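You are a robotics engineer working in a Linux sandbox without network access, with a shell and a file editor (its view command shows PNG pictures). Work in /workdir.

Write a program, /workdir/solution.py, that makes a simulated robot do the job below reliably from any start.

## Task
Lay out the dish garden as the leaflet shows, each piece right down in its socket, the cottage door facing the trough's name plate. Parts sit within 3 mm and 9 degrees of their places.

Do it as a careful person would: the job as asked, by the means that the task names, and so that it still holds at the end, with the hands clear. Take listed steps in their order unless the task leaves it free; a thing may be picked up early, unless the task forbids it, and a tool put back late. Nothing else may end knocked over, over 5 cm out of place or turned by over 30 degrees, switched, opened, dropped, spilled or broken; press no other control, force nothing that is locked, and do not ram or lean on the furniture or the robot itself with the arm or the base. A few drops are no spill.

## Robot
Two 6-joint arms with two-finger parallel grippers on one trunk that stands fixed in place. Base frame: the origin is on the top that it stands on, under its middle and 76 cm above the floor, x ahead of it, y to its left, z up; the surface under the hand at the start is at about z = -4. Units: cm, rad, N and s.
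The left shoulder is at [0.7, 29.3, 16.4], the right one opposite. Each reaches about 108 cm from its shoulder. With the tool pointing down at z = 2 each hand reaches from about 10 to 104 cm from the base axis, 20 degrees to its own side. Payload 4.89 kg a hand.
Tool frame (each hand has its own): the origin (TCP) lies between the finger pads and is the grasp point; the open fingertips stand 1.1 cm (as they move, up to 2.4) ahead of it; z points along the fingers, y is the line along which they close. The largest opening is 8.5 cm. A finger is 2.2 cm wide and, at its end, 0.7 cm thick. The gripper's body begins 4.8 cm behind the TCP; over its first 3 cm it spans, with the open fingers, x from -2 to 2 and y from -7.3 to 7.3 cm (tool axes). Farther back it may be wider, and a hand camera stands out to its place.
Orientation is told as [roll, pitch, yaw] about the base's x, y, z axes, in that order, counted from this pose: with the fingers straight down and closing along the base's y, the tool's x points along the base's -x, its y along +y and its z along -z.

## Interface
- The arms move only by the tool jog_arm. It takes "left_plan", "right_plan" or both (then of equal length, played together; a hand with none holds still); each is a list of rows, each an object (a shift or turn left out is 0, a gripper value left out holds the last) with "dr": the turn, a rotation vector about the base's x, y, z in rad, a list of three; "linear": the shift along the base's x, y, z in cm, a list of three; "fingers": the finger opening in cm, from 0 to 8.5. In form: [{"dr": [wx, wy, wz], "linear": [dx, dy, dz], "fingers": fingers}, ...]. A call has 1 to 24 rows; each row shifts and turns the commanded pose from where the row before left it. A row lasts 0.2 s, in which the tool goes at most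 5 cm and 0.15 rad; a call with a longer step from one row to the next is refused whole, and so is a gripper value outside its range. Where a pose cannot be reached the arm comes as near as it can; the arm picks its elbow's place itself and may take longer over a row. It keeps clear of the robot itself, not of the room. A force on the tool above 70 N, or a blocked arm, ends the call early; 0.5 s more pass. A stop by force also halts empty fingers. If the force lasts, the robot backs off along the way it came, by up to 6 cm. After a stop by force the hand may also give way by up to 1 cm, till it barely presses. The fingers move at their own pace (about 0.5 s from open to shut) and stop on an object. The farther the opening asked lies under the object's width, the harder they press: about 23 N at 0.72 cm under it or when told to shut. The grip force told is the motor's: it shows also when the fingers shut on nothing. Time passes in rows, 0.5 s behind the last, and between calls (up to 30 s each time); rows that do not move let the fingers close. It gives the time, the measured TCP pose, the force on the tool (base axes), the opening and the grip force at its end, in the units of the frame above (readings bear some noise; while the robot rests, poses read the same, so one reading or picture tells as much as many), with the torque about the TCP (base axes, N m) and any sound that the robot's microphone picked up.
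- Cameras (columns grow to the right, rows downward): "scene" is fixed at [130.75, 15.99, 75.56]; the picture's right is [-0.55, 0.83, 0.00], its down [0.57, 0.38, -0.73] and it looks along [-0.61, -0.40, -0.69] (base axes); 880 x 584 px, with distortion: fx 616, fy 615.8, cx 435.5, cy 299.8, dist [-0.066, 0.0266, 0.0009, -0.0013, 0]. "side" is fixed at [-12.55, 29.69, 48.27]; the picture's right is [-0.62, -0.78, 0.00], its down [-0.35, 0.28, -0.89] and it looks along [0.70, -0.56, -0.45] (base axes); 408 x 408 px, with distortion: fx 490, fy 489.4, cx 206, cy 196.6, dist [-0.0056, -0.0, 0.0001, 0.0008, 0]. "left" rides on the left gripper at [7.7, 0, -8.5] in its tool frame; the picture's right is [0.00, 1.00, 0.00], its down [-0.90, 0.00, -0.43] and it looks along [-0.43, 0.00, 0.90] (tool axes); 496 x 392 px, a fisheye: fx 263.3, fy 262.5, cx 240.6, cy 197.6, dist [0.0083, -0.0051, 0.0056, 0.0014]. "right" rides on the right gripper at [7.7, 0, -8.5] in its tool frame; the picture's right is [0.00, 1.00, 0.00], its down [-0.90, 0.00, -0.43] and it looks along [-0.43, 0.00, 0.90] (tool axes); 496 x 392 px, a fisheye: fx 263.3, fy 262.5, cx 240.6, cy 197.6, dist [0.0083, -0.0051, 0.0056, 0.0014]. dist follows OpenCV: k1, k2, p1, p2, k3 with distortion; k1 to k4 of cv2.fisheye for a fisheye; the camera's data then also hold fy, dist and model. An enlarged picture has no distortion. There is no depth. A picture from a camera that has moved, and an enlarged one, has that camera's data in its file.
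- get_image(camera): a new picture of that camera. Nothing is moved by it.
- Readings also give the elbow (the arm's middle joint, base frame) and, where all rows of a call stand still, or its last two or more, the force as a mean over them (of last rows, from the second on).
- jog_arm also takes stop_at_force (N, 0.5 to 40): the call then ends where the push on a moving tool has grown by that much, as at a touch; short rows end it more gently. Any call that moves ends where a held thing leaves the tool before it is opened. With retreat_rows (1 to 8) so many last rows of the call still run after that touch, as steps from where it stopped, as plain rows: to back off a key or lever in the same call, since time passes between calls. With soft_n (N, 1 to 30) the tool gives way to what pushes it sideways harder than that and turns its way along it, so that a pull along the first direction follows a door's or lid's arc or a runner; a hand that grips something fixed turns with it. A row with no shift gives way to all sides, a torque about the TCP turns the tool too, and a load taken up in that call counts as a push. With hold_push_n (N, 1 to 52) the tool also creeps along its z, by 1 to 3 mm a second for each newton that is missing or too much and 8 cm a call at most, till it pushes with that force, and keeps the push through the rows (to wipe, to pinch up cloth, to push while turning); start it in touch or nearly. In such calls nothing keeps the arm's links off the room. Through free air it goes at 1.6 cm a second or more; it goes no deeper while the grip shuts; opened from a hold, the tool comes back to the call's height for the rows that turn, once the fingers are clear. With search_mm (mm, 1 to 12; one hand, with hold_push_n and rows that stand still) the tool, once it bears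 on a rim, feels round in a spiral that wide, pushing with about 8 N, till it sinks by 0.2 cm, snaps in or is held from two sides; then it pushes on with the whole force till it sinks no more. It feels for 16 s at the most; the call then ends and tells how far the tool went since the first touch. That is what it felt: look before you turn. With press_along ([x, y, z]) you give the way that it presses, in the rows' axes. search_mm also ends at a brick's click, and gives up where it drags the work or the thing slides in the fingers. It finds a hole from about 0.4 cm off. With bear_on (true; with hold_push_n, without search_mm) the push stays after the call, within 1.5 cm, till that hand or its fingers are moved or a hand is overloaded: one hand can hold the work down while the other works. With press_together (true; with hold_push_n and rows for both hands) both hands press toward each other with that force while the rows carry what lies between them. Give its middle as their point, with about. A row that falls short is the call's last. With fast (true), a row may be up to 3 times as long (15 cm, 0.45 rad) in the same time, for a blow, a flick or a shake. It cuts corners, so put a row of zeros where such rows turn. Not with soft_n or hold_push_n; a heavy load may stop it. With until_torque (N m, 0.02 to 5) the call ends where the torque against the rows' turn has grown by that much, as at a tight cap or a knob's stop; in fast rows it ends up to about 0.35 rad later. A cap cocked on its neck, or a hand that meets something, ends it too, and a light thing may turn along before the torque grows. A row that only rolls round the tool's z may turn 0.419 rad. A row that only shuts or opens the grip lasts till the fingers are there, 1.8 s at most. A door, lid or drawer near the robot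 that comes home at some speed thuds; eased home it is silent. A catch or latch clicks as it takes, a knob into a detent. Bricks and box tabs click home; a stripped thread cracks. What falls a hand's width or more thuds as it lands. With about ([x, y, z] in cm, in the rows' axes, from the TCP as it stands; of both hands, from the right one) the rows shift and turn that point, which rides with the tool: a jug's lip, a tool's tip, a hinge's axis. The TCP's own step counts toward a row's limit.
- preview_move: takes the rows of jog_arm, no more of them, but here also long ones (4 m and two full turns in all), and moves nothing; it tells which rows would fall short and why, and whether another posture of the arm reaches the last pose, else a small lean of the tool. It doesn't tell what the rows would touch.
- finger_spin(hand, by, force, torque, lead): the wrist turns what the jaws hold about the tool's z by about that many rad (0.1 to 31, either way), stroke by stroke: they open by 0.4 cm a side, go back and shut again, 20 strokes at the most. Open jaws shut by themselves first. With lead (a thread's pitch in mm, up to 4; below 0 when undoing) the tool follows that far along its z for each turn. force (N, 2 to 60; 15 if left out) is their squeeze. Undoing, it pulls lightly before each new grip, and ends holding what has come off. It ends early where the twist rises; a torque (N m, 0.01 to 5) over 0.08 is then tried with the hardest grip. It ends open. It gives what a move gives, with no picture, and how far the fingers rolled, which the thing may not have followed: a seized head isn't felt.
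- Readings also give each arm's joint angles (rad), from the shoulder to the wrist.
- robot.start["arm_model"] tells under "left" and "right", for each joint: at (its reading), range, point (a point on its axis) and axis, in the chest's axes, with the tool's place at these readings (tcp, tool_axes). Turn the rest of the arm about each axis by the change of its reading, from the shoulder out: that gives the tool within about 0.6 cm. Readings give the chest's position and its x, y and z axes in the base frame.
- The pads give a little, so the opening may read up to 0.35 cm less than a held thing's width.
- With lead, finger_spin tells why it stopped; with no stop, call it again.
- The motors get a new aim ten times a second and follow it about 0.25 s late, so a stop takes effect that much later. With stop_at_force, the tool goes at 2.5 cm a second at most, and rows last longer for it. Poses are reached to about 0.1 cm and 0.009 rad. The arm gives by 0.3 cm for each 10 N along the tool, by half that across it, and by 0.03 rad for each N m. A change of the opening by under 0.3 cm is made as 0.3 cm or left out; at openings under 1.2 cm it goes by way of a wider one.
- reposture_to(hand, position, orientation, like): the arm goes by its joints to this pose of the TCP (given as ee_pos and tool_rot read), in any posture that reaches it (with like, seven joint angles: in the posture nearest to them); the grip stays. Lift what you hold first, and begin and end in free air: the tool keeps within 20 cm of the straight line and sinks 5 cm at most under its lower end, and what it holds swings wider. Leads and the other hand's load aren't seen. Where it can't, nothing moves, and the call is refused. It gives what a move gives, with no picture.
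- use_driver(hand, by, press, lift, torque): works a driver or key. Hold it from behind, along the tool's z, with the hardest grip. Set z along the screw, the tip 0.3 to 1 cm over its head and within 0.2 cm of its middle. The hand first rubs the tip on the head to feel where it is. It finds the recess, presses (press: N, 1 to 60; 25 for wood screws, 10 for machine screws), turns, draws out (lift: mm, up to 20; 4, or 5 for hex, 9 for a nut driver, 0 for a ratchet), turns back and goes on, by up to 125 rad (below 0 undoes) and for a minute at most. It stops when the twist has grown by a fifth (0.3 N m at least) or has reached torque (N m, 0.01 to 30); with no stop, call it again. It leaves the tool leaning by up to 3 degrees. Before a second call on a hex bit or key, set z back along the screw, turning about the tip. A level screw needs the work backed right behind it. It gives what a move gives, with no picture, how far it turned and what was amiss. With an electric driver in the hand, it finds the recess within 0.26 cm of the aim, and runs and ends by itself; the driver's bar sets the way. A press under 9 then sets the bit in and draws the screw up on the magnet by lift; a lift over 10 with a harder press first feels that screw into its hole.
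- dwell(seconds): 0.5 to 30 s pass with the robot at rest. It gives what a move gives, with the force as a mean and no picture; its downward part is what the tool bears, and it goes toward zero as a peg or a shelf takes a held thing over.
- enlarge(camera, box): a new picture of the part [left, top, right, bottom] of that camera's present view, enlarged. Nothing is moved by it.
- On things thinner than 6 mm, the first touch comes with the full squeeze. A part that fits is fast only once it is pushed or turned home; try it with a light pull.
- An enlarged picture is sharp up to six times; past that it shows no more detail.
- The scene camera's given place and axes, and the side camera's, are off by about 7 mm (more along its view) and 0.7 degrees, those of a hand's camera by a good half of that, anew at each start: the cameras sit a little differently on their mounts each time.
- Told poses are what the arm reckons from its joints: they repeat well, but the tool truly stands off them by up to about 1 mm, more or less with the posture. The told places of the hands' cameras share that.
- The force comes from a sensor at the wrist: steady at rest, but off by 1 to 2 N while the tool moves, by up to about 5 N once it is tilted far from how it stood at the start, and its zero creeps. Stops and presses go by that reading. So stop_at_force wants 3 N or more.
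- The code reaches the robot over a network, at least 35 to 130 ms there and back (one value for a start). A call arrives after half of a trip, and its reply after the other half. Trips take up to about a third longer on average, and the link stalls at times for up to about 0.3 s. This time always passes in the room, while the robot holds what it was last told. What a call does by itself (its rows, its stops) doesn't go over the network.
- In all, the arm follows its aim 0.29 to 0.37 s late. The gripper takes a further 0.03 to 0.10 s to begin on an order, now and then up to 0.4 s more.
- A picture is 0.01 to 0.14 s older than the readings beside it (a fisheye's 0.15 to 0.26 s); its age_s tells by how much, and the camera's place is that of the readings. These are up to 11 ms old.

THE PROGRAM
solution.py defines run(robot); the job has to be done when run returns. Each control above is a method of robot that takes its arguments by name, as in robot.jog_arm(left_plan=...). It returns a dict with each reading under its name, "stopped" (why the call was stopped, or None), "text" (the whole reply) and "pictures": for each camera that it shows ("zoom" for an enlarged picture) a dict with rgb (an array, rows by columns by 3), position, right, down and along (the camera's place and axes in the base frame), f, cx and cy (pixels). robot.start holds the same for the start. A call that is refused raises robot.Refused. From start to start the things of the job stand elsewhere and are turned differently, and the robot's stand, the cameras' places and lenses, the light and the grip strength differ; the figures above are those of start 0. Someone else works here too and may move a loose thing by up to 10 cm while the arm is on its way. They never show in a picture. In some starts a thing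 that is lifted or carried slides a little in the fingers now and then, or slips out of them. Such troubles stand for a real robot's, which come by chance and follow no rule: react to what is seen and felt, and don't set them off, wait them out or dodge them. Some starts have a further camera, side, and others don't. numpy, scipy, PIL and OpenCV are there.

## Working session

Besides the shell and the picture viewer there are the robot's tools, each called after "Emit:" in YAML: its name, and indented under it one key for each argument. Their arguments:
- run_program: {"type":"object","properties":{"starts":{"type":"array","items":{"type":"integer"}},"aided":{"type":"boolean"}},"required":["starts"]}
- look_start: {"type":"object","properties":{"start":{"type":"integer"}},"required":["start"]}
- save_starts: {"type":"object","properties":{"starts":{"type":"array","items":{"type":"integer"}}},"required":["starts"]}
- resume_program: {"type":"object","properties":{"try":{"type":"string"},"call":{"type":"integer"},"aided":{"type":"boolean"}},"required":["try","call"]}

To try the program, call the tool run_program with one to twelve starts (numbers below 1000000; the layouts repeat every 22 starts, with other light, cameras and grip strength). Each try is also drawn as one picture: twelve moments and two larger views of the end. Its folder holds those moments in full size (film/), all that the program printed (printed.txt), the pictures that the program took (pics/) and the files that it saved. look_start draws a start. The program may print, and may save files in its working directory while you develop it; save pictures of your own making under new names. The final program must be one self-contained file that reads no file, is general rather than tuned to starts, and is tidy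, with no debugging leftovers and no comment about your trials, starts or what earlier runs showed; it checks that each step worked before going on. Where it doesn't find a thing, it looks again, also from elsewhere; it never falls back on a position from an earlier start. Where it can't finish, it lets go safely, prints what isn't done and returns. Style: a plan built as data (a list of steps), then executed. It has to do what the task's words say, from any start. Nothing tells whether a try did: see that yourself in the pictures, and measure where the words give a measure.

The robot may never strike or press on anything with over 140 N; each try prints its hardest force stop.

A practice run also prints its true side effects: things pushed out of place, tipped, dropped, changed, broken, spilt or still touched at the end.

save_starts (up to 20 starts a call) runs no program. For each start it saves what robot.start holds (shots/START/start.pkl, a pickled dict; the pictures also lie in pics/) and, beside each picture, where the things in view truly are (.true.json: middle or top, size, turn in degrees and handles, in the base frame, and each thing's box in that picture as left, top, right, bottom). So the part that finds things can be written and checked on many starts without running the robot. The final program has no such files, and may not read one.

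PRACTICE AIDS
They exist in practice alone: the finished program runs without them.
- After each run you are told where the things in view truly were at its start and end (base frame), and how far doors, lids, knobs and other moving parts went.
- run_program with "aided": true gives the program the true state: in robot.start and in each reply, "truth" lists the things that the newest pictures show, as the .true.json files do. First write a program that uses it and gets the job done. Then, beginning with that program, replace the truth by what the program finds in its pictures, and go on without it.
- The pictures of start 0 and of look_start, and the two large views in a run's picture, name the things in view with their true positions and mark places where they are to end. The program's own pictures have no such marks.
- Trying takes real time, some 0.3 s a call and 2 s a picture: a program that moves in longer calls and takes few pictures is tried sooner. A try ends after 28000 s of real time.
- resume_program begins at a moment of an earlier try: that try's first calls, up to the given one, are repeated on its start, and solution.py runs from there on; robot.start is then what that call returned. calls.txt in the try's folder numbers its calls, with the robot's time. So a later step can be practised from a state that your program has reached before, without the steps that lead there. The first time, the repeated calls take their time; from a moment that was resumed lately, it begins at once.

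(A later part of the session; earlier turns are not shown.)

```bash
cd /workdir; cat src/j_moves.py src/k_rig.py
```

```text
# ---------------------------------------------------------------- choosing how to take a piece and where to put it

# `take` is the tool's pose at the piece, `put` its pose where the piece is set down. A move's `purpose` is
# to seat the piece, to stage it on the open table for a better hold, or to fetch it there by any pinch.
Move = namedtuple("Move", "cost side pinch take put postures purpose")
NO_MOVE = Move(np.inf, *[None] * 6)
Reach = namedtuple("Reach", "costs low high")
STAGE_AIMS = [(-14, 25), (-30, 26), (2, 25)]
GOOD_MOVE, STAGING_COST = 4.0, 1.5


def top_of(solid):
    return solid.frame[2, 3] + np.abs(solid.frame[2, :3]) @ solid.half


def tall_solids(pieces):
    return [solid for piece in pieces for solid in placed(piece.kind.bulk, piece.frame) if top_of(solid) > CLUTTER_TOP]


def ceiling_at(space, point):
    """The height above which a hand or its load is free to travel near a point."""
    tops = [top_of(solid) for solid in space.tall if np.linalg.norm((solid.frame[:3, 3] - point)[:2]) < 8]
    return max([CLUTTER_TOP] + tops) + MARGIN + 0.2


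def raised(space, tools, balls):
    """Tool poses lifted straight up, till these balls that ride on the tool are free to travel."""
    lowest = (carry(tools, balls[:, :3])[..., 2] - balls[:, 3]).min(-1)
    ceiling = ceiling_at(space, tools.reshape(-1, 4, 4)[0, :3, 3])
    return shifted(tools, np.maximum(ceiling - lowest, 2.0)[..., None] * Z)


def loaded_hand_balls(kind, pinch, grip):
    """The balls of a hand and of the piece that it holds; `grip` is the piece's pose in the tool's frame."""
    return np.vstack([coarse_hand_balls(pinch.width), [*carry(grip, kind.shape.middle), kind.shape.radius - 0.6]])


def squared(kind, frame):
    """The frame of a round piece turned about its own axis so that its y is level."""
    if kind.repeats or tilt_of(frame) < 0.01:
        return frame
    return frame @ pose(rotation=spin(np.arctan2(frame[2, 1], frame[2, 0]) * Z))


def shortfall(room, least, enough):
    """A cost that is 0 from `enough` on, grows to 1 at `least`, and is infinite below."""
    return np.where(room < least, np.inf, np.clip((enough - room) / (enough - least), 0, 1))


def cheapest(moves):
    return min([NO_MOVE, *moves], key=lambda move: move.cost)


class Planner:
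    """Weighs all holds of both hands on a kind of piece, at poses where it is or might be put.

    `shunned` lists the moves that have failed; holds like theirs cost more.
    """

    def __init__(self, space, kind, others, shunned):
        self.space, self.kind, self.others, self.shunned = space, kind, others, shunned
        self.ground = placed([TABLE], space.room) + placed(TRAY, space.trough)
        self.things = space.furniture() + [
            solid for other in others for drop in (0, 1.5) for solid in placed(other.kind.bulk, shifted(other.frame, -drop * Z))]
        self.known = {}

    def reaches(self, frame):
        """For each pinch and hand, the cost and the joints of every hold in every like position of the piece."""
        key = frame.tobytes()
            self.known[key] = [self._reach(frame, holds) for holds in self.kind.holds]

    def _reach(self, frame, holds):
        tools = (frame @ self.kind.same @ holds.tools[:, None]).reshape(-1, 4, 4)
        middle, pinch = carry(frame, self.kind.body.middle), holds.pinch
        tilts = angle_between(tools[:, :3, 2], -Z)
        sight = unit(carry(tools, CAMERA_IN_TOOL[:3, 3]) - middle)
        costs = np.where(tilts < 75 * DEG, 0.4 * tilts ** 2 + 0.25 * sight[:, 2] ** 2 + np.abs(tools[:, 2, 1]), np.inf)
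        high = raised(self.space, tools, coarse_hand_balls(pinch.span))
        clear = ceiling_at(self.space, middle) - carry(frame, self.kind.shape.corners)[:, 2].min()
        high[:, 2, 3] = np.maximum(high[:, 2, 3], tools[:, 2, 3] + clear)
        joints = {side: self._joints(side, tools, high, np.isfinite(costs)) for side in SIDES}
        costs[np.isnan(joints["left"][0, :, 0]) & np.isnan(joints["right"][0, :, 0])] = np.inf
        corners = np.array([[x, sign * (pinch.width / 2 + y), fingertip(pinch.width), 0]
                            for x in (-PAD_HALF, PAD_HALF) for y in (0, 0.6) for sign in (-1, 1)])
        hand = np.vstack([hand_balls(pinch.span), LINK_BALLS[4]])
        for solids, balls, least, enough in ((self.ground, corners, 0.01, 0.3), (self.ground, hand, 0.12, 0.4),
                                             (self.things, hand, 0.25, 1.2)):
            live = np.flatnonzero(np.isfinite(costs))
            solids = [solid for solid in solids if distance_to([solid], middle, 30.0) < 30]
            gaps = distance_to(solids, carry(tools[live], balls[:, :3]), 6.0) - balls[:, 3]
            costs[live] += 0.7 * shortfall(gaps.min(1), least, enough)
        shape = (len(holds.tools), len(self.kind.same))
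        return {side: Reach((costs + self._arm_costs(side, q, np.isfinite(costs))).reshape(shape),
                            *np.nan_to_num(q).reshape(2, *shape, 6)) for side, q in joints.items()}

    @staticmethod
    def _joints(side, low, high, wanted):
        """The joints at the low and the high poses; not a number where the arm can't go from one to the other."""
        joints = np.full((2, len(low), 6), np.nan)
        (below, low_ok), (above, high_ok) = joints_for(side, low[wanted]), joints_for(side, high[wanted])
        good = low_ok & high_ok & (joint_distance(below, above) < 50) & (np.minimum(wrist_reach(below), wrist_reach(above)) > 9)
        joints[:, np.flatnonzero(wanted)[good]] = below[good], above[good]
        return joints

    def _arm_costs(self, side, joints, wanted):
        costs = np.where(wanted & np.isfinite(joints[0, :, 0]), 0, np.inf)
        for postures, least in zip(joints, (-MARGIN, 0)):
            live = np.flatnonzero(np.isfinite(costs))
            if len(live):
                q = postures[live]
                room = self.space.working_room(side, q)
                costs[live] += (0.2 * shortfall(room, least, 3.0) + 1.5 * np.maximum(-room, 0)
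                                + 0.3 * shortfall(np.minimum(q - JOINT_LOW, JOINT_HIGH - q).min(1), 0, 0.25))
        return costs

    def hop(self, start, end, purpose):
        """The cheapest move of the piece from one pose to another."""
        best, same = NO_MOVE, self.kind.same
        for holds, here, there in zip(self.kind.holds, self.reaches(start), self.reaches(end)):
            for side in SIDES:
                first, second, rows = here[side], there[side], np.arange(len(holds.tools))
                taking = first.costs + joint_distance(first.high, self.space.postures[side]) / 300
                for failed in self.shunned:
                    taking += 2.0 * (failed.side == side) * (joint_distance(first.low, failed.postures[1]) < 12)
                i = taking.argmin(1)
                leaving = second.costs + joint_distance(second.high, first.high[rows, i][:, None]) / 300
                j = leaving.argmin(1)
                costs = holds.costs + taking[rows, i] + leaving[rows, j]
                for k in np.argsort(costs)[:8]:
                    if costs[k] < best.cost:
                        postures = np.array([first.high[k, i[k]], first.low[k, i[k]], second.high[k, j[k]], second.low[k, j[k]]])
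                        move = Move(costs[k] + self._detour(side, postures), side, holds.pinch,
                                    start @ same[i[k]] @ holds.tools[k], end @ same[j[k]] @ holds.tools[k], postures, purpose)
                        best = cheapest([best, move])
        return best

    def _detour(self, side, postures):
        """A cost for the way from taking to putting, by how far the straight move would cut into the furniture."""
        return np.clip(-self.space.link_room(side, np.linspace(postures[0], postures[2], 9)).min() / 7, 0, 1.5)

    @cached_property
    def stage_spots(self):
        """Free spots on the open table, where a piece can be set down to be taken anew."""
        offsets = level_grid((-6, 6), (-2, 8), 0, 2.0).reshape(-1, 3)
        grids = [carry(self.space.room, offsets + [*aim, TABLE_Z]) for aim in STAGE_AIMS]
        return [grid[np.argmax(distance_to(self.things, grid + 1.5 * Z, 8.0) - 0.05 * np.linalg.norm(offsets, axis=1))]
                for grid in grids]

    def stagings(self, spot, upright):
        """Poses in which the piece stands, or lies, at a spot."""
        if upright:
            turns = spin(np.outer(np.arange(0, 180, 45) * DEG if self.kind.repeats else [0], Z))
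        else:
            sides = spin(np.pi / 2 * Y) @ spin(np.outer([0, np.pi / 2] if self.kind.repeats in (1, 2) else [0], Z))
            turns = (spin(np.outer(np.arange(0, 360, 45) * DEG, Z))[:, None] @ sides).reshape(-1, 3, 3)
        return [pose(spot - (self.kind.body.corners @ turn[2]).min() * Z, turn) for turn in turns]

    def way(self, start, goal, lying=True):
        """The first move of the cheapest way to the goal, by way of lying and standing on the open table if need be."""
        best = self.hop(start, goal, "seat")
        for upright in (True, False)[:1 + lying]:
            for spot in self.stage_spots:
                if best.cost < (GOOD_MOVE if best.purpose == "seat" else 2 * GOOD_MOVE + STAGING_COST):
                    return best
                for stage in self.stagings(spot, upright):
                    move = self.hop(start, stage, "stage")
                    if move.cost < best.cost:
                        onward = self.hop(stage, goal, "seat") if upright else self.way(stage, goal, False)
                        best = cheapest([best, move._replace(cost=move.cost + STAGING_COST + onward.cost)])
        return best

    def fetch(self, frame):
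        """A move that pinches the piece from any side, however it lies, and takes it to the open table."""
        corners = carry(frame, self.kind.body.corners)
        middle = np.array([*carry(frame, self.kind.body.middle)[:2], corners[:, 2].min()])
        spread = np.linalg.norm(carry(frame, self.kind.shape.corners)[:, :2] - middle[:2], axis=1).max()
        for step in (10, 2.5):
            lump = Lump(np.ptp(self.kind.body.corners, axis=0).min(), np.ptp(corners[:, 2]), min(2 * spread + 0.6, WIDEST), step)
            planner = Planner(self.space, lump, self.others, self.shunned)
            move = cheapest(planner.hop(pose(middle, spin(turn * DEG * Z)), pose(self.stage_spots[0]), "fetch")
                            for turn in np.arange(0, 15, min(step, 5)))
            if move.side:
                break
        return move

    def toward(self, frame, goal):
        move = self.way(squared(self.kind, frame), goal)
        for turn in (5, 10):
            if move.cost > 2 * GOOD_MOVE + STAGING_COST and not self.kind.repeats and tilt_of(frame) < 0.1:
                move = cheapest([move, self.way(frame @ pose(rotation=spin(turn * DEG * Z)), goal, False)])
        return move if move.side else self.fetch(frame)

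    def aside(self, frame):
        """A move that takes the piece to the open table as it is."""
        lowest = (self.kind.body.corners @ frame[2, :3]).min()
        move = cheapest(self.hop(frame, pose(spot - lowest * Z, frame[:3, :3]), "stage") for spot in self.stage_spots)
        return move if move.side else self.fetch(frame)

    def has_room(self, side, tool, opening):
        """Whether the hand can be at this pose, or all but."""
        q, reachable = joints_for(side, tool)
        balls = hand_balls(opening)
        gaps = distance_to(self.ground + self.things, carry(tool, balls[:, :3])) - balls[:, 3]
        return reachable[0] and gaps.min() > -0.35 and self.space.link_room(side, q)[0] > -MARGIN - 0.3

    def parking(self, side, tool):
        """The nearest posture from which the tool, leaning as it does, can come down on a free spot of the table."""
        tools = np.array([pose([*spot[:2], tool[2, 3]], spin(yaw * DEG * Z) @ tool[:3, :3])
                          for spot in self.stage_spots for yaw in range(0, 360, 20)])
        low = tools.copy()
        low[:, 2, 3] = TABLE_Z + 2
        joints = self._joints(side, low, tools, np.full(len(tools), True))
        costs = self._arm_costs(side, joints, True) + joint_distance(np.nan_to_num(joints[1]), self.space.postures[side]) / 300
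        if np.isinf(costs.min()):
            raise Setback("no free spot is in reach")
        return joints[1, costs.argmin()]

    def is_passable(self, move, frame):
        """Whether the arm finds its ways for a move, with the other arm at rest."""
        space, side = copy(self.space), move.side
        space.postures = {**RESTS, side: self.space.postures[side]}
        space.riding = {**self.space.riding, side: coarse_hand_balls(move.pinch.span)}
        if not space.route(side, move.postures[0], 80):
            return False
        space.postures[side], space.loaded = move.postures[0], side
        space.riding[side] = loaded_hand_balls(self.kind, move.pinch, inv(move.take) @ frame)
        return bool(space.route(side, move.postures[2], 80))

    def best(self, frame, goal=None):
        """The best passable move toward a goal, or just out of the way."""
        for _ in range(6):
            move = self.aside(frame) if goal is None else self.toward(frame, goal)
            if not move.side or self.is_passable(move, frame):
                return move
            self.shunned.append(move)
        return NO_MOVE
# ---------------------------------------------------------------- moving and looking

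ROW_SHIFT, ROW_TURN, CALL_ROWS = 4.6, 0.135, 24
STILL = {"linear": [0, 0, 0]}


def steps_between(tools):
    """For each step from one pose to the next, the share of a row's limits that it takes."""
    turns = turn_of(tools[1:, :3, :3] @ np.swapaxes(tools[:-1, :3, :3], 1, 2))
    shifts = np.diff(tools[:, :3, 3], axis=0)
    return np.maximum(np.linalg.norm(shifts, axis=1) / ROW_SHIFT, np.linalg.norm(turns, axis=1) / ROW_TURN)


class Rig:
    """The robot's controls, in terms of poses, joint paths and views."""

    def __init__(self, robot):
        self.robot, self.space = robot, Space()
        self.cameras = {name: Camera(name) for name in robot.start["pictures"]}
        self.take(robot.start)

    def take(self, reading):
        self.reading = reading
        for side in SIDES:
            self.space.postures[side] = np.delete(reading[side + "_joint angles"], 2)

    def tool(self, side):
        axes = Rotation.from_euler("xyz", self.reading[side + "_tool_rot"]).as_matrix()
        return pose(self.reading[side + "_ee_pos"], axes @ TOOL_DOWN)

    def opening(self, side):
        return self.reading[side + "_opening"]

    def jog(self, side, rows, **options):
        """Plays rows; tells whether they ran to their end."""
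        try:
            self.take(self.robot.jog_arm(**{side + "_plan": rows}, **options))
        except self.robot.Refused as refusal:
            raise Setback(f"a move was refused: {refusal}") from None
        if any("out of reach" in key for key in self.reading):
            raise Setback("a pose was out of reach")
        if "left the tool" in (self.reading["stopped"] or ""):
            raise Setback("it slipped out of the fingers")
        return not self.reading["stopped"]

    def play(self, side, tools, opening=None, **options):
        """Goes through these poses, a row each, and settles; tells whether it got to the end."""
        tools = np.concatenate([tools, tools[-1:]])
        for first in range(0, len(tools), CALL_ROWS):
            batch = [self.tool(side), *tools[first:first + CALL_ROWS]]
            rows = [{"linear": (b[:3, 3] - a[:3, 3]).tolist(), "dr": turn_of(b[:3, :3] @ a[:3, :3].T).tolist()}
                    for a, b in zip(batch, batch[1:])]
            if opening is not None:
                rows[0]["fingers"] = float(opening)
            if not self.jog(side, rows, **options):
                return False
        return True

    def line(self, side, goal, pace):
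        start = self.tool(side)
        distance, angle = apart(start, goal)
        count = int(max(distance / pace, angle / min(ROW_TURN, pace / 12))) + 1
        return between(start, goal, np.arange(1, count + 1) / count)

    def glide(self, side, goal, pace=2.0):
        """Goes straight to a pose, by `pace` cm a row."""
        if not self.play(side, self.line(side, goal, pace)):
            raise Setback(self.reading["stopped"])

    def feel(self, side, goal, pace, force):
        """Goes straight toward a pose, till the tool is pushed by that force; tells whether it got there."""
        return self.play(side, self.line(side, goal, pace), stop_at_force=force)

    def grip(self, side, opening):
        self.jog(side, [{"fingers": float(np.clip(opening, 0, WIDEST))}, STILL])

    def follow(self, side, path, opening=None):
        """Follows a joint path, more slowly with a load and where there is little room."""
        tools = []
        for a, b in zip(path, path[1:]):
            q = np.linspace(a, b, 2 + int(joint_distance(a, b) / 0.5))
            pace = np.clip(0.4 + self.space.travel_room(side, q[1:]) / 4, 0.4, 0.6 if side == self.space.loaded else 1)
            rows = np.r_[0, np.cumsum(steps_between(tool_at(side, q)) / pace)]
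            shares = np.interp(np.linspace(0, rows[-1], 2 + int(rows[-1]))[1:], rows, np.linspace(0, 1, len(q)))
            tools += list(tool_at(side, a + np.r_[shares, 1][:, None] * (b - a)))
        if not self.play(side, np.array(tools[:-1]), opening):
            raise Setback(self.reading["stopped"])

    def raw_pixels(self, name, points):
        """Where points lie in a camera's own, distorted picture."""
        lens = self.robot.start["pictures"][name]
        told = self.tool(name) @ CAMERA_IN_TOOL if name in SIDES else View.of(self.cameras[name], lens).told
        local = carry(inv(told @ self.cameras[name].mount), points)
        angle = angle_between(local, Z)[..., None]
        square = np.tan(np.minimum(angle, 1.0)) ** 2
        out = angle if name in SIDES else np.sqrt(square) * (1 + lens["dist"][0] * square + lens["dist"][1] * square ** 2)
        return unit(local[..., :2]) * out * lens["f"] + [lens["cx"], lens["cy"]]

    def look(self, name, points=None):
        """An enlarged view of these points, or of all that the camera sees; None where they are out of its sight."""
        size = np.array(self.robot.start["pictures"][name]["rgb"].shape[1::-1])
        low, high = np.zeros(2), size - 1
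        if points is not None:
            pixels = self.raw_pixels(name, points)
            middle, half = (pixels.max(0) + pixels.min(0)) / 2, np.maximum(np.ptp(pixels, axis=0), size.max() / 6) / 2
            low, high = np.maximum(middle - half, low), np.minimum(middle + half, high)
            if np.any(high - low < np.minimum(half, size / 2)):
                return None
        picture = self.robot.enlarge(camera=name, box=[int(edge) for edge in (*low, *high)])["pictures"]["zoom"]
        blockers = [(TRAY_SHAPE, self.space.trough)] + [(screen, self.space.room) for screen in SCREENS]
        for side in SIDES:
            blockers += arm_blockers(side, self.space.postures[side], self.tool(side), self.opening(side), side == name)
        return View.of(self.cameras[name], picture, blockers)
```

```bash
cd /workdir; cat src/b_arm.py src/c_space.py
```

```text
# ---------------------------------------------------------------- the arms and hands

SIDES = ("right", "left")
MIRROR = {"right": np.eye(4), "left": np.diag([1.0, -1, 1, 1])}
TOOL_DOWN = np.diag([-1.0, 1, -1])
SHOULDER = np.array([6.0, -42.0, 16.41])
UPPER_ARM, FOREARM, WRIST_OFFSET, WRIST_LINK, HAND_LENGTH = 42.5, 39.2, 13.4, 10.0, 24.2
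JOINT_LOW = np.array([-1.2, -1.0, 0.10, -1.05, 0.40, -3.02])
JOINT_HIGH = np.array([1.7, 1.80, 2.768, 4.60, 2.74, 3.02])
JOINT_WEIGHT = np.array([70.0, 70, 45, 25, 25, 9])
CAMERA_IN_TOOL = pose([7.686, 0, -8.472], spin(-0.4449 * Y) @ spin(np.pi / 2 * Z))
WIDEST = 8.5


def link_frames(q):
    """Frames of turret, upper arm, forearm, wrist and tool of the right arm at joints q (n x 6)."""
    pan, lift, elbow, pitch, lean, roll = np.atleast_2d(q).T[..., None]
    turret = pose(SHOULDER, spin(pan * Z))
    upper = turret @ pose(rotation=spin(lift * Y))
    fore = upper @ pose([0, 0, UPPER_ARM], spin(elbow * Y))
    wrist = fore @ pose([0, WRIST_OFFSET, FOREARM], spin(-pitch * Y))
    flange = wrist @ pose([WRIST_LINK, 0, 0], spin((np.pi / 2 - lean) * X) @ spin(-roll * Z))
    return turret, upper, fore, wrist, flange @ pose([0, 0, -HAND_LENGTH], TOOL_DOWN)


def tool_at(side, q):
    return MIRROR[side] @ link_frames(q)[-1] @ MIRROR[side]


def joints_for(side, tools):
    """Joints that put the tool at these poses with the elbow up, and which poses are in reach."""
    tools = MIRROR[side] @ np.reshape(tools, (-1, 4, 4)) @ MIRROR[side]
    axes = tools[:, :3, :3] @ TOOL_DOWN
    x, y, z = (tools[:, :3, 3] + HAND_LENGTH * axes[:, :, 2] - SHOULDER).T
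    out = np.sqrt(np.maximum(x * x + y * y - WRIST_OFFSET ** 2, 0))
    pan = np.arctan2(y, x) - np.arctan2(WRIST_OFFSET, out)
    axes = spin(-pan[:, None] * Z) @ axes
    lean = np.arccos(np.clip(-axes[:, 1, 2], -1, 1))
    slope = np.arctan2(axes[:, 0, 2], axes[:, 2, 2])
    roll = -np.arctan2(axes[:, 1, 0], axes[:, 1, 1])
    r, z = out - WRIST_LINK * np.cos(slope), z + WRIST_LINK * np.sin(slope)
    bend = (r * r + z * z - UPPER_ARM ** 2 - FOREARM ** 2) / (2 * UPPER_ARM * FOREARM)
    elbow = np.arccos(np.clip(bend, -1, 1))
    lift = np.arctan2(r, z) - np.arctan2(FOREARM * np.sin(elbow), UPPER_ARM + FOREARM * np.cos(elbow))
    q = np.stack([pan, lift, elbow, lift + elbow - slope, lean, roll], axis=1)
    return q, (out > 8) & np.all((q > JOINT_LOW) & (q < JOINT_HIGH), axis=1)


def chain(a, b, count):
    """Balls (x, y, z, radius) in a row."""
    return np.linspace(a, b, count)


LINK_BALLS = (
    chain([0, 0, -10, 7], [0, 0, 1.5, 6.5], 3),
    np.vstack([chain([0, 8, 0, 6.2], [0, 16, 0, 6.2], 3), chain([0, 13.8, 7, 5.8], [0, 13.8, 36, 5.6], 7),
               chain([0, 8, 42.5, 6.2], [0, 16, 42.5, 6.2], 3)]),
    np.vstack([chain([0, 1.6, 0.9, 5.8], [0, 0.7, 9, 5.5], 4), chain([0, 0.7, 13, 5.3], [0, 0.7, 35, 4.4], 7),
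               chain([0, -0.2, 39.2, 4.2], [0, 6, 39.2, 4.3], 3)]),
    np.vstack([chain([-2.8, 0, 0, 4.4], [6, 0, 0, 4.2], 4), [[0, -4, 0, 4.2]]]),
    chain([0, 0, -26.2, 4.4], [0, 0, -12.5, 4.1], 6),
)
BODY_BALLS = np.vstack([
    chain([0, -2.1, -7.4, 2.3], [0, 2.1, -7.4, 2.3], 3), [[0, 0, -6.3, 2.1]],
    [[x, y, -10.6, 1.5] for x, y in 2.5 * np.c_[np.cos(np.arange(8) * np.pi / 4), np.sin(np.arange(8) * np.pi / 4)]],
    [[-4.8, y, z, 1.35] for y in (-0.95, 0.95) for z in (-9.1, -11.3)],
    [[x, y, z, 1.0] for y in (-0.75, 0.75) for x, z in ((8.3, -8.9), (9.3, -10.3), (7.1, -9.5), (7.8, -11.1))],
    [[5.3, 0, -11.6, 1.2]],
])


def fingertip(opening):
    """How far the fingertips stand ahead of the TCP."""
    return np.sqrt(5.75 ** 2 - (opening / 2 - 0.57) ** 2) - 3.3


def finger_balls(opening):
    """Both fingers as balls: small ones along the edges of the pads, larger ones for the linkage."""
    face, tip = opening / 2, fingertip(opening)
    edge = [(x, tip - 0.1) for x in (-1.0, -0.5, 0, 0.5, 1.0)]
    edge += [(x, tip - back) for x in (-1.0, 1.0) for back in (0.7, 1.4, 2.2, 3.0, 3.7)]
    balls = [[x, face + y, z, 0.1] for x, z in edge for y in (0.1, 0.6)]
    balls += [[x, face + 1.0, tip - back, 0.4] for x in (-0.4, 0.4) for back in (1.0, 1.8, 2.6, 3.4)]
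    for x in (-0.85, 0.85):
        balls += chain([x, face + 0.75, tip - 4.5, 0.75], [1.4 * x, 1.4, -7.6, 0.8], 4).tolist()
        balls += chain([x, face + 2.55, tip - 5.1, 0.8], [x, 6.0, -6.9 - 0.2 * opening, 0.85], 4).tolist()
    balls = np.array(balls)
    return np.vstack([balls, balls * [1, -1, 1, 1]])


def hand_balls(opening):
    return np.vstack([finger_balls(opening), BODY_BALLS])


def coarse_hand_balls(opening):
    """A few balls that enclose the hand, for travel."""
    face, tip = opening / 2, fingertip(opening)
    finger = np.array([[0, face + 0.6, tip - 0.9, 1.5], [0, face + 0.6, tip - 2.8, 1.5],
                       [0, face + 1.7, tip - 4.9, 2.1], [0, 5.0, -7.3, 2.7]])
    body = [[0, 0, -7.8, 3.6], [-4.5, 0, -10.2, 3.0], [8.1, 0, -9.9, 2.4]]
    return np.vstack([finger, finger * [1, -1, 1, 1], body])


def arm_balls(side, q, extra=np.zeros((0, 4))):
    """Centres (n x balls x 3) and radii of an arm, followed by further balls that ride on the tool."""
    frames = link_frames(q)
    parts = [carry(MIRROR[side] @ frame, balls[:, :3]) for frame, balls in zip(frames, LINK_BALLS)]
    parts.append(carry(MIRROR[side] @ frames[-1] @ MIRROR[side], extra[:, :3]))
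    return np.concatenate(parts, axis=1), np.concatenate([balls[:, 3] for balls in LINK_BALLS + (extra,)])


LINK_START = np.cumsum([0] + [len(balls) for balls in LINK_BALLS])
MAST = [block((-2, 2), (-2, 2), (0, 120)), block((-5, 6), (-5, 5), (0, 13))]


def ball_gaps(centres, radii, others, other_radii):
    """Smallest gap between two sets of balls, for each of n postures."""
    square = (np.sum(centres ** 2, -1)[..., None] + np.sum(others ** 2, -1)[..., None, :]
              - 2 * centres @ np.swapaxes(others, -1, -2))
    return (np.sqrt(np.maximum(square, 0)) - radii[:, None] - other_radii).min(axis=(-1, -2))
# ---------------------------------------------------------------- the room and ways through it

# The trough's frame has its origin under the trough's middle at z = 0, and its y points to the name plate.
# The trough and its board can slide; the room's frame is where the trough's frame is first seen.
TABLE_Z, BOARD_Z, MOSS_Z = -4.0, -2.8, 0.6
TABLE_X, TABLE_Y = (-58.4, 32.1), (-37.0, 43.4)
BOARD_X, BOARD_Y = (-52.2, 26.5), (-15.9, 15.9)
TROUGH_X, TROUGH_Y, TROUGH_TOP = (-13.9, 13.9), (-9.4, 9.4), 1.0
FURNITURE = {
    "wall": block((-230, 170), (-70, -37.0), (-80, 200)),
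    "low shelf": block((-49.4, 42), (-70, -15.33), (54.2, 150)),
    "high shelf": block((-230, -48.8), (-70, -15.53), (66.8, 150)),
    "bracket": block((-2.5, 2.5), (-6, 20.9), (0, 14), pose([-85.35, -34.73, 53.65], spin(0.5 * X))),
    "robot's table": block((-140, -60.7), (-35, 120), (-80, 0)),
    "things behind the robot": block((-140, -91), (-35, 120), (0, 28)),
    "counter": block((34.5, 100), (-40, 26), (-80, 10.7)),
    "things on the counter": block((37, 100), (-40, 30), (5, 17)),
    "leaflet": block((-33.3, 8.8), (0, 33.2), (-0.3, 8), pose([0, -15.9, -4], spin(2.085 * X))),
    "leaflet stand": block((-33.3, 8.8), (-37, -23.6), (-4, 9)),
}
CLUTTER_TOP = 3.6
CLUTTER = block(TABLE_X, TABLE_Y, (-80, CLUTTER_TOP))
OVER_TABLE = block((TABLE_X[0] + 2, TABLE_X[1] - 2), (TABLE_Y[0], TABLE_Y[1] - 4), (-80, 20))
# The right elbow passes under the wall bracket only folded and swung toward the wall.
ELBOW_GATE = np.array([
    [-0.25, -0.60, 2.70, 2.75, 1.2, 0], [-0.52, -0.40, 2.76, 3.30, 1.0, 0], [-0.63, -0.29, 2.76, 3.75, 1.0, 0],
    [-0.65, -0.20, 2.76, 3.85, 1.0, 0], [-0.56, -0.11, 2.76, 3.85, 1.0, 0], [-0.30, 0.00, 2.70, 3.70, 1.0, 0],
    [0.15, 0.08, 2.35, 2.75, 1.3, 0],
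])
RESTS = {"right": np.array([0.9, 0.4, 0.7, 1.6, 1.57, 0]), "left": np.array([-0.6, -0.2, 2.0, 1.8, 1.57, 0])}
RAISING = np.array([0, -0.5, -0.5, -1, 0, 0])
MARGIN, ARM_MARGIN = 0.7, 3.0


class Space:
    """Knows what stands where, and finds joint paths that keep clear of it."""

    def __init__(self):
        self.room, self.trough = np.eye(4), np.eye(4)
        self.postures = {}
        self.riding = {side: coarse_hand_balls(WIDEST) for side in SIDES}
        self.loaded = None
        self.tall = []
        self.random = np.random.default_rng(0)

    def furniture(self):
        return placed(FURNITURE.values(), self.room) + MAST

    def link_room(self, side, q, count=LINK_START[4]):
        """Room to spare between an arm's first `count` balls and all that stands about, and between hand and arm."""
        centres, radii = arm_balls(side, q, self.riding[side])
        first, hand, own = LINK_START[1], LINK_START[4] + 2, LINK_START[2] + 9
        solids = self.furniture() + placed([CLUTTER], self.room) + self.tall
        gaps = distance_to(solids, centres[:, first:count], 5.0 + radii.max()) - radii[first:count]
        to_itself = ball_gaps(centres[:, hand:], radii[hand:], centres[:, :own], radii[:own])
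        return np.minimum(gaps.min(1) - MARGIN, to_itself - 2 * MARGIN)

    def mate_room(self, side, q, mate_posture):
        mate = mate_of(side)
        return ball_gaps(*arm_balls(side, q, self.riding[side]), *arm_balls(mate, mate_posture, self.riding[mate])) - ARM_MARGIN

    def working_room(self, side, q, count=LINK_START[4]):
        """Room to spare for an arm while the other one rests."""
        return np.minimum(self.link_room(side, q, count), self.mate_room(side, q, RESTS[mate_of(side)]))

    def travel_room(self, side, q):
        """Room to spare for a whole arm, which travels above all that is on the table and keeps its load over it."""
        room = np.minimum(self.link_room(side, q, None), self.mate_room(side, q, self.postures[mate_of(side)]))
        if side == self.loaded:
            room = np.minimum(room, -distance_to(placed([OVER_TABLE], self.room), tool_at(side, q)[:, :3, 3]))
        return room

    def is_open(self, side, a, b, allowance=()):
        """Whether the straight joint move from a to b is clear.

        `allowance` lists (posture, lack) pairs: postures that are short of room already, from which
        the arm may move off as long as that gets no worse.
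        """
        q = np.linspace(a, b, 2 + int(joint_distance(a, b) / 1.5))
        for part in (q[::5], q):
            room = self.travel_room(side, part)
            need = np.zeros(len(part))
            for posture, lack in allowance:
                need = np.minimum(need, lack - 0.1 + 0.04 * joint_distance(part, posture))
            if np.any(room < need) or np.any(wrist_reach(part) < 7):
                return False
        return True

    def route(self, side, goal, effort=400):
        """Joint postures from the present one to the goal, joined by clear straight moves, or None."""
        start = self.postures[side]
        allowance = [(q, self.travel_room(side, q)[0]) for q in (start, goal)]
        allowance = [(q, lack) for q, lack in allowance if lack < 0]

        def is_open(a, b):
            return self.is_open(side, a, b, allowance)

        if is_open(start, goal):
            return [start, goal]
        path = self._swing_out(start, goal, is_open) or self._search(start, goal, is_open, effort)
        return path and self._shorten(path, is_open)

    @staticmethod
    def _swing_out(start, goal, is_open):
        """The shortest clear path of the usual shapes, which raise the hand and swing the turret out on their way."""
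        paths = [[start, *(np.r_[max(q[0], pan), q[1:]] + rise * RAISING for q in start + np.outer(shares, goal - start)), goal]
                 for rise in (0, 0.05, 0.12, 0.25) for pan in (-2, *np.arange(0.15, 1, 0.1))
                 for shares in ([0.25], [0.5], [0.75], [0, 0.5], [0.25, 0.75], [0.5, 1], [0, 1])]
        lengths = [joint_distance(np.array(path[1:]), np.array(path[:-1])).sum() for path in paths]
        for index in np.unique(np.round(lengths, 3), return_index=True)[1]:
            path = paths[index]
            if all(in_limits(q) and is_open(q, q) for q in path[1:-1]) and all(map(is_open, path, path[1:])):
                return path
        return None

    def _search(self, start, goal, is_open, effort):
        """Grows a tree of clear moves from each end until the two meet."""
        trees = [[start], [goal]], [[-1], [-1]]
        for attempt in range(effort):
            mine = attempt % 2
            aim = start + (goal - start) * self.random.uniform() + self.random.normal(size=6) * [.4, .25, .35, .5, .3, .3]
            aim = np.clip(aim, JOINT_LOW, JOINT_HIGH)
            for which in (mine, 1 - mine):
                nodes, parents = trees[0][which], trees[1][which]
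                nearest = int(np.argmin(joint_distance(np.array(nodes), aim)))
                span = max(joint_distance(nodes[nearest], aim), 1e-6)
                reach = [share for share in (1.0, 12 / span, 4 / span) if share <= 1]
                tip = next((q for q in (nodes[nearest] + share * (aim - nodes[nearest]) for share in reach)
                            if is_open(nodes[nearest], q)), None)
                if tip is None:
                    break
                nodes.append(tip)
                parents.append(nearest)
                if which != mine and np.allclose(tip, aim):
                    halves = [self._branch(trees[0][k], trees[1][k]) for k in (0, 1)]
                    return halves[0][::-1] + halves[1][1:]
                aim = tip
        return None

    @staticmethod
    def _branch(nodes, parents):
        branch, index = [], len(nodes) - 1
        while index >= 0:
            branch.append(nodes[index])
            index = parents[index]
        return branch

    @staticmethod
    def _shorten(path, is_open):
        short, index = [path[0]], 0
        while index < len(path) - 1:
            index = next(k for k in range(len(path) - 1, index, -1) if k == index + 1 or is_open(path[index], path[k]))
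            short.append(path[index])
        return short


def mate_of(side):
    return SIDES[1 - SIDES.index(side)]


def joint_distance(a, b):
    """Roughly how far the arm's parts travel between two postures."""
    return np.linalg.norm((a - b) * JOINT_WEIGHT, axis=-1)


def in_limits(q):
    return bool(np.all((q > JOINT_LOW) & (q < JOINT_HIGH)))


def wrist_reach(q):
    """How far the wrist stands out from the turret; near zero the turret's angle is undefined."""
    lift, bend = q[..., 1], q[..., 1] + q[..., 2]
    return UPPER_ARM * np.sin(lift) + FOREARM * np.sin(bend) + WRIST_LINK * np.cos(bend - q[..., 3])


def tool_attitudes(yaws, tilts, headings):
    """Tool axes for every yaw, with the fingers leaning by every tilt toward every heading."""
    leans = [np.zeros(3)] + [tilt * np.array([np.sin(h), -np.cos(h), 0]) for tilt in tilts for h in headings]
    return (spin(leans)[:, None] @ spin(np.outer(yaws, Z))[None] @ TOOL_DOWN).reshape(-1, 3, 3)


VIEW_ATTITUDES = tool_attitudes(np.arange(-165, 180, 30) * DEG, np.array([20, 40, 55]) * DEG, np.arange(0, 360, 45) * DEG)
VIEW_RAYS = unit([[np.tan(side), -np.tan(up), 1] for side in (-0.35, 0, 0.35) for up in (0.12, 0.42)])


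def viewing_postures(space, side, target, direction, distance):
    """Clear postures in which the hand camera sees the target from about that direction, best first."""
    rays = carry(pose(rotation=CAMERA_IN_TOOL[:3, :3]), VIEW_RAYS)
    target_in_tool = CAMERA_IN_TOOL[:3, 3] + distance * rays
    axes = np.repeat(VIEW_ATTITUDES, len(rays), axis=0)
    offsets = np.tile(target_in_tool, (len(VIEW_ATTITUDES), 1))
    tools = pose(target - (axes @ offsets[..., None])[..., 0], axes)
    q, reachable = joints_for(side, tools)
    eyes = carry(tools, CAMERA_IN_TOOL[:3, 3])
    miss = angle_between(eyes - target, direction)
    cost = miss + joint_distance(q, space.postures[side]) / 250
    order = np.flatnonzero(reachable & (miss < 0.6))
    order = order[np.argsort(cost[order])]
    for first in range(0, len(order), 40):
        batch = order[first:first + 40]
        for index in batch[space.working_room(side, q[batch], None) > 0.4]:
            sight = np.linspace(eyes[index], target, 16)[:-2]
            if distance_to(space.furniture(), sight).min() > 1.0:
                yield q[index]
```

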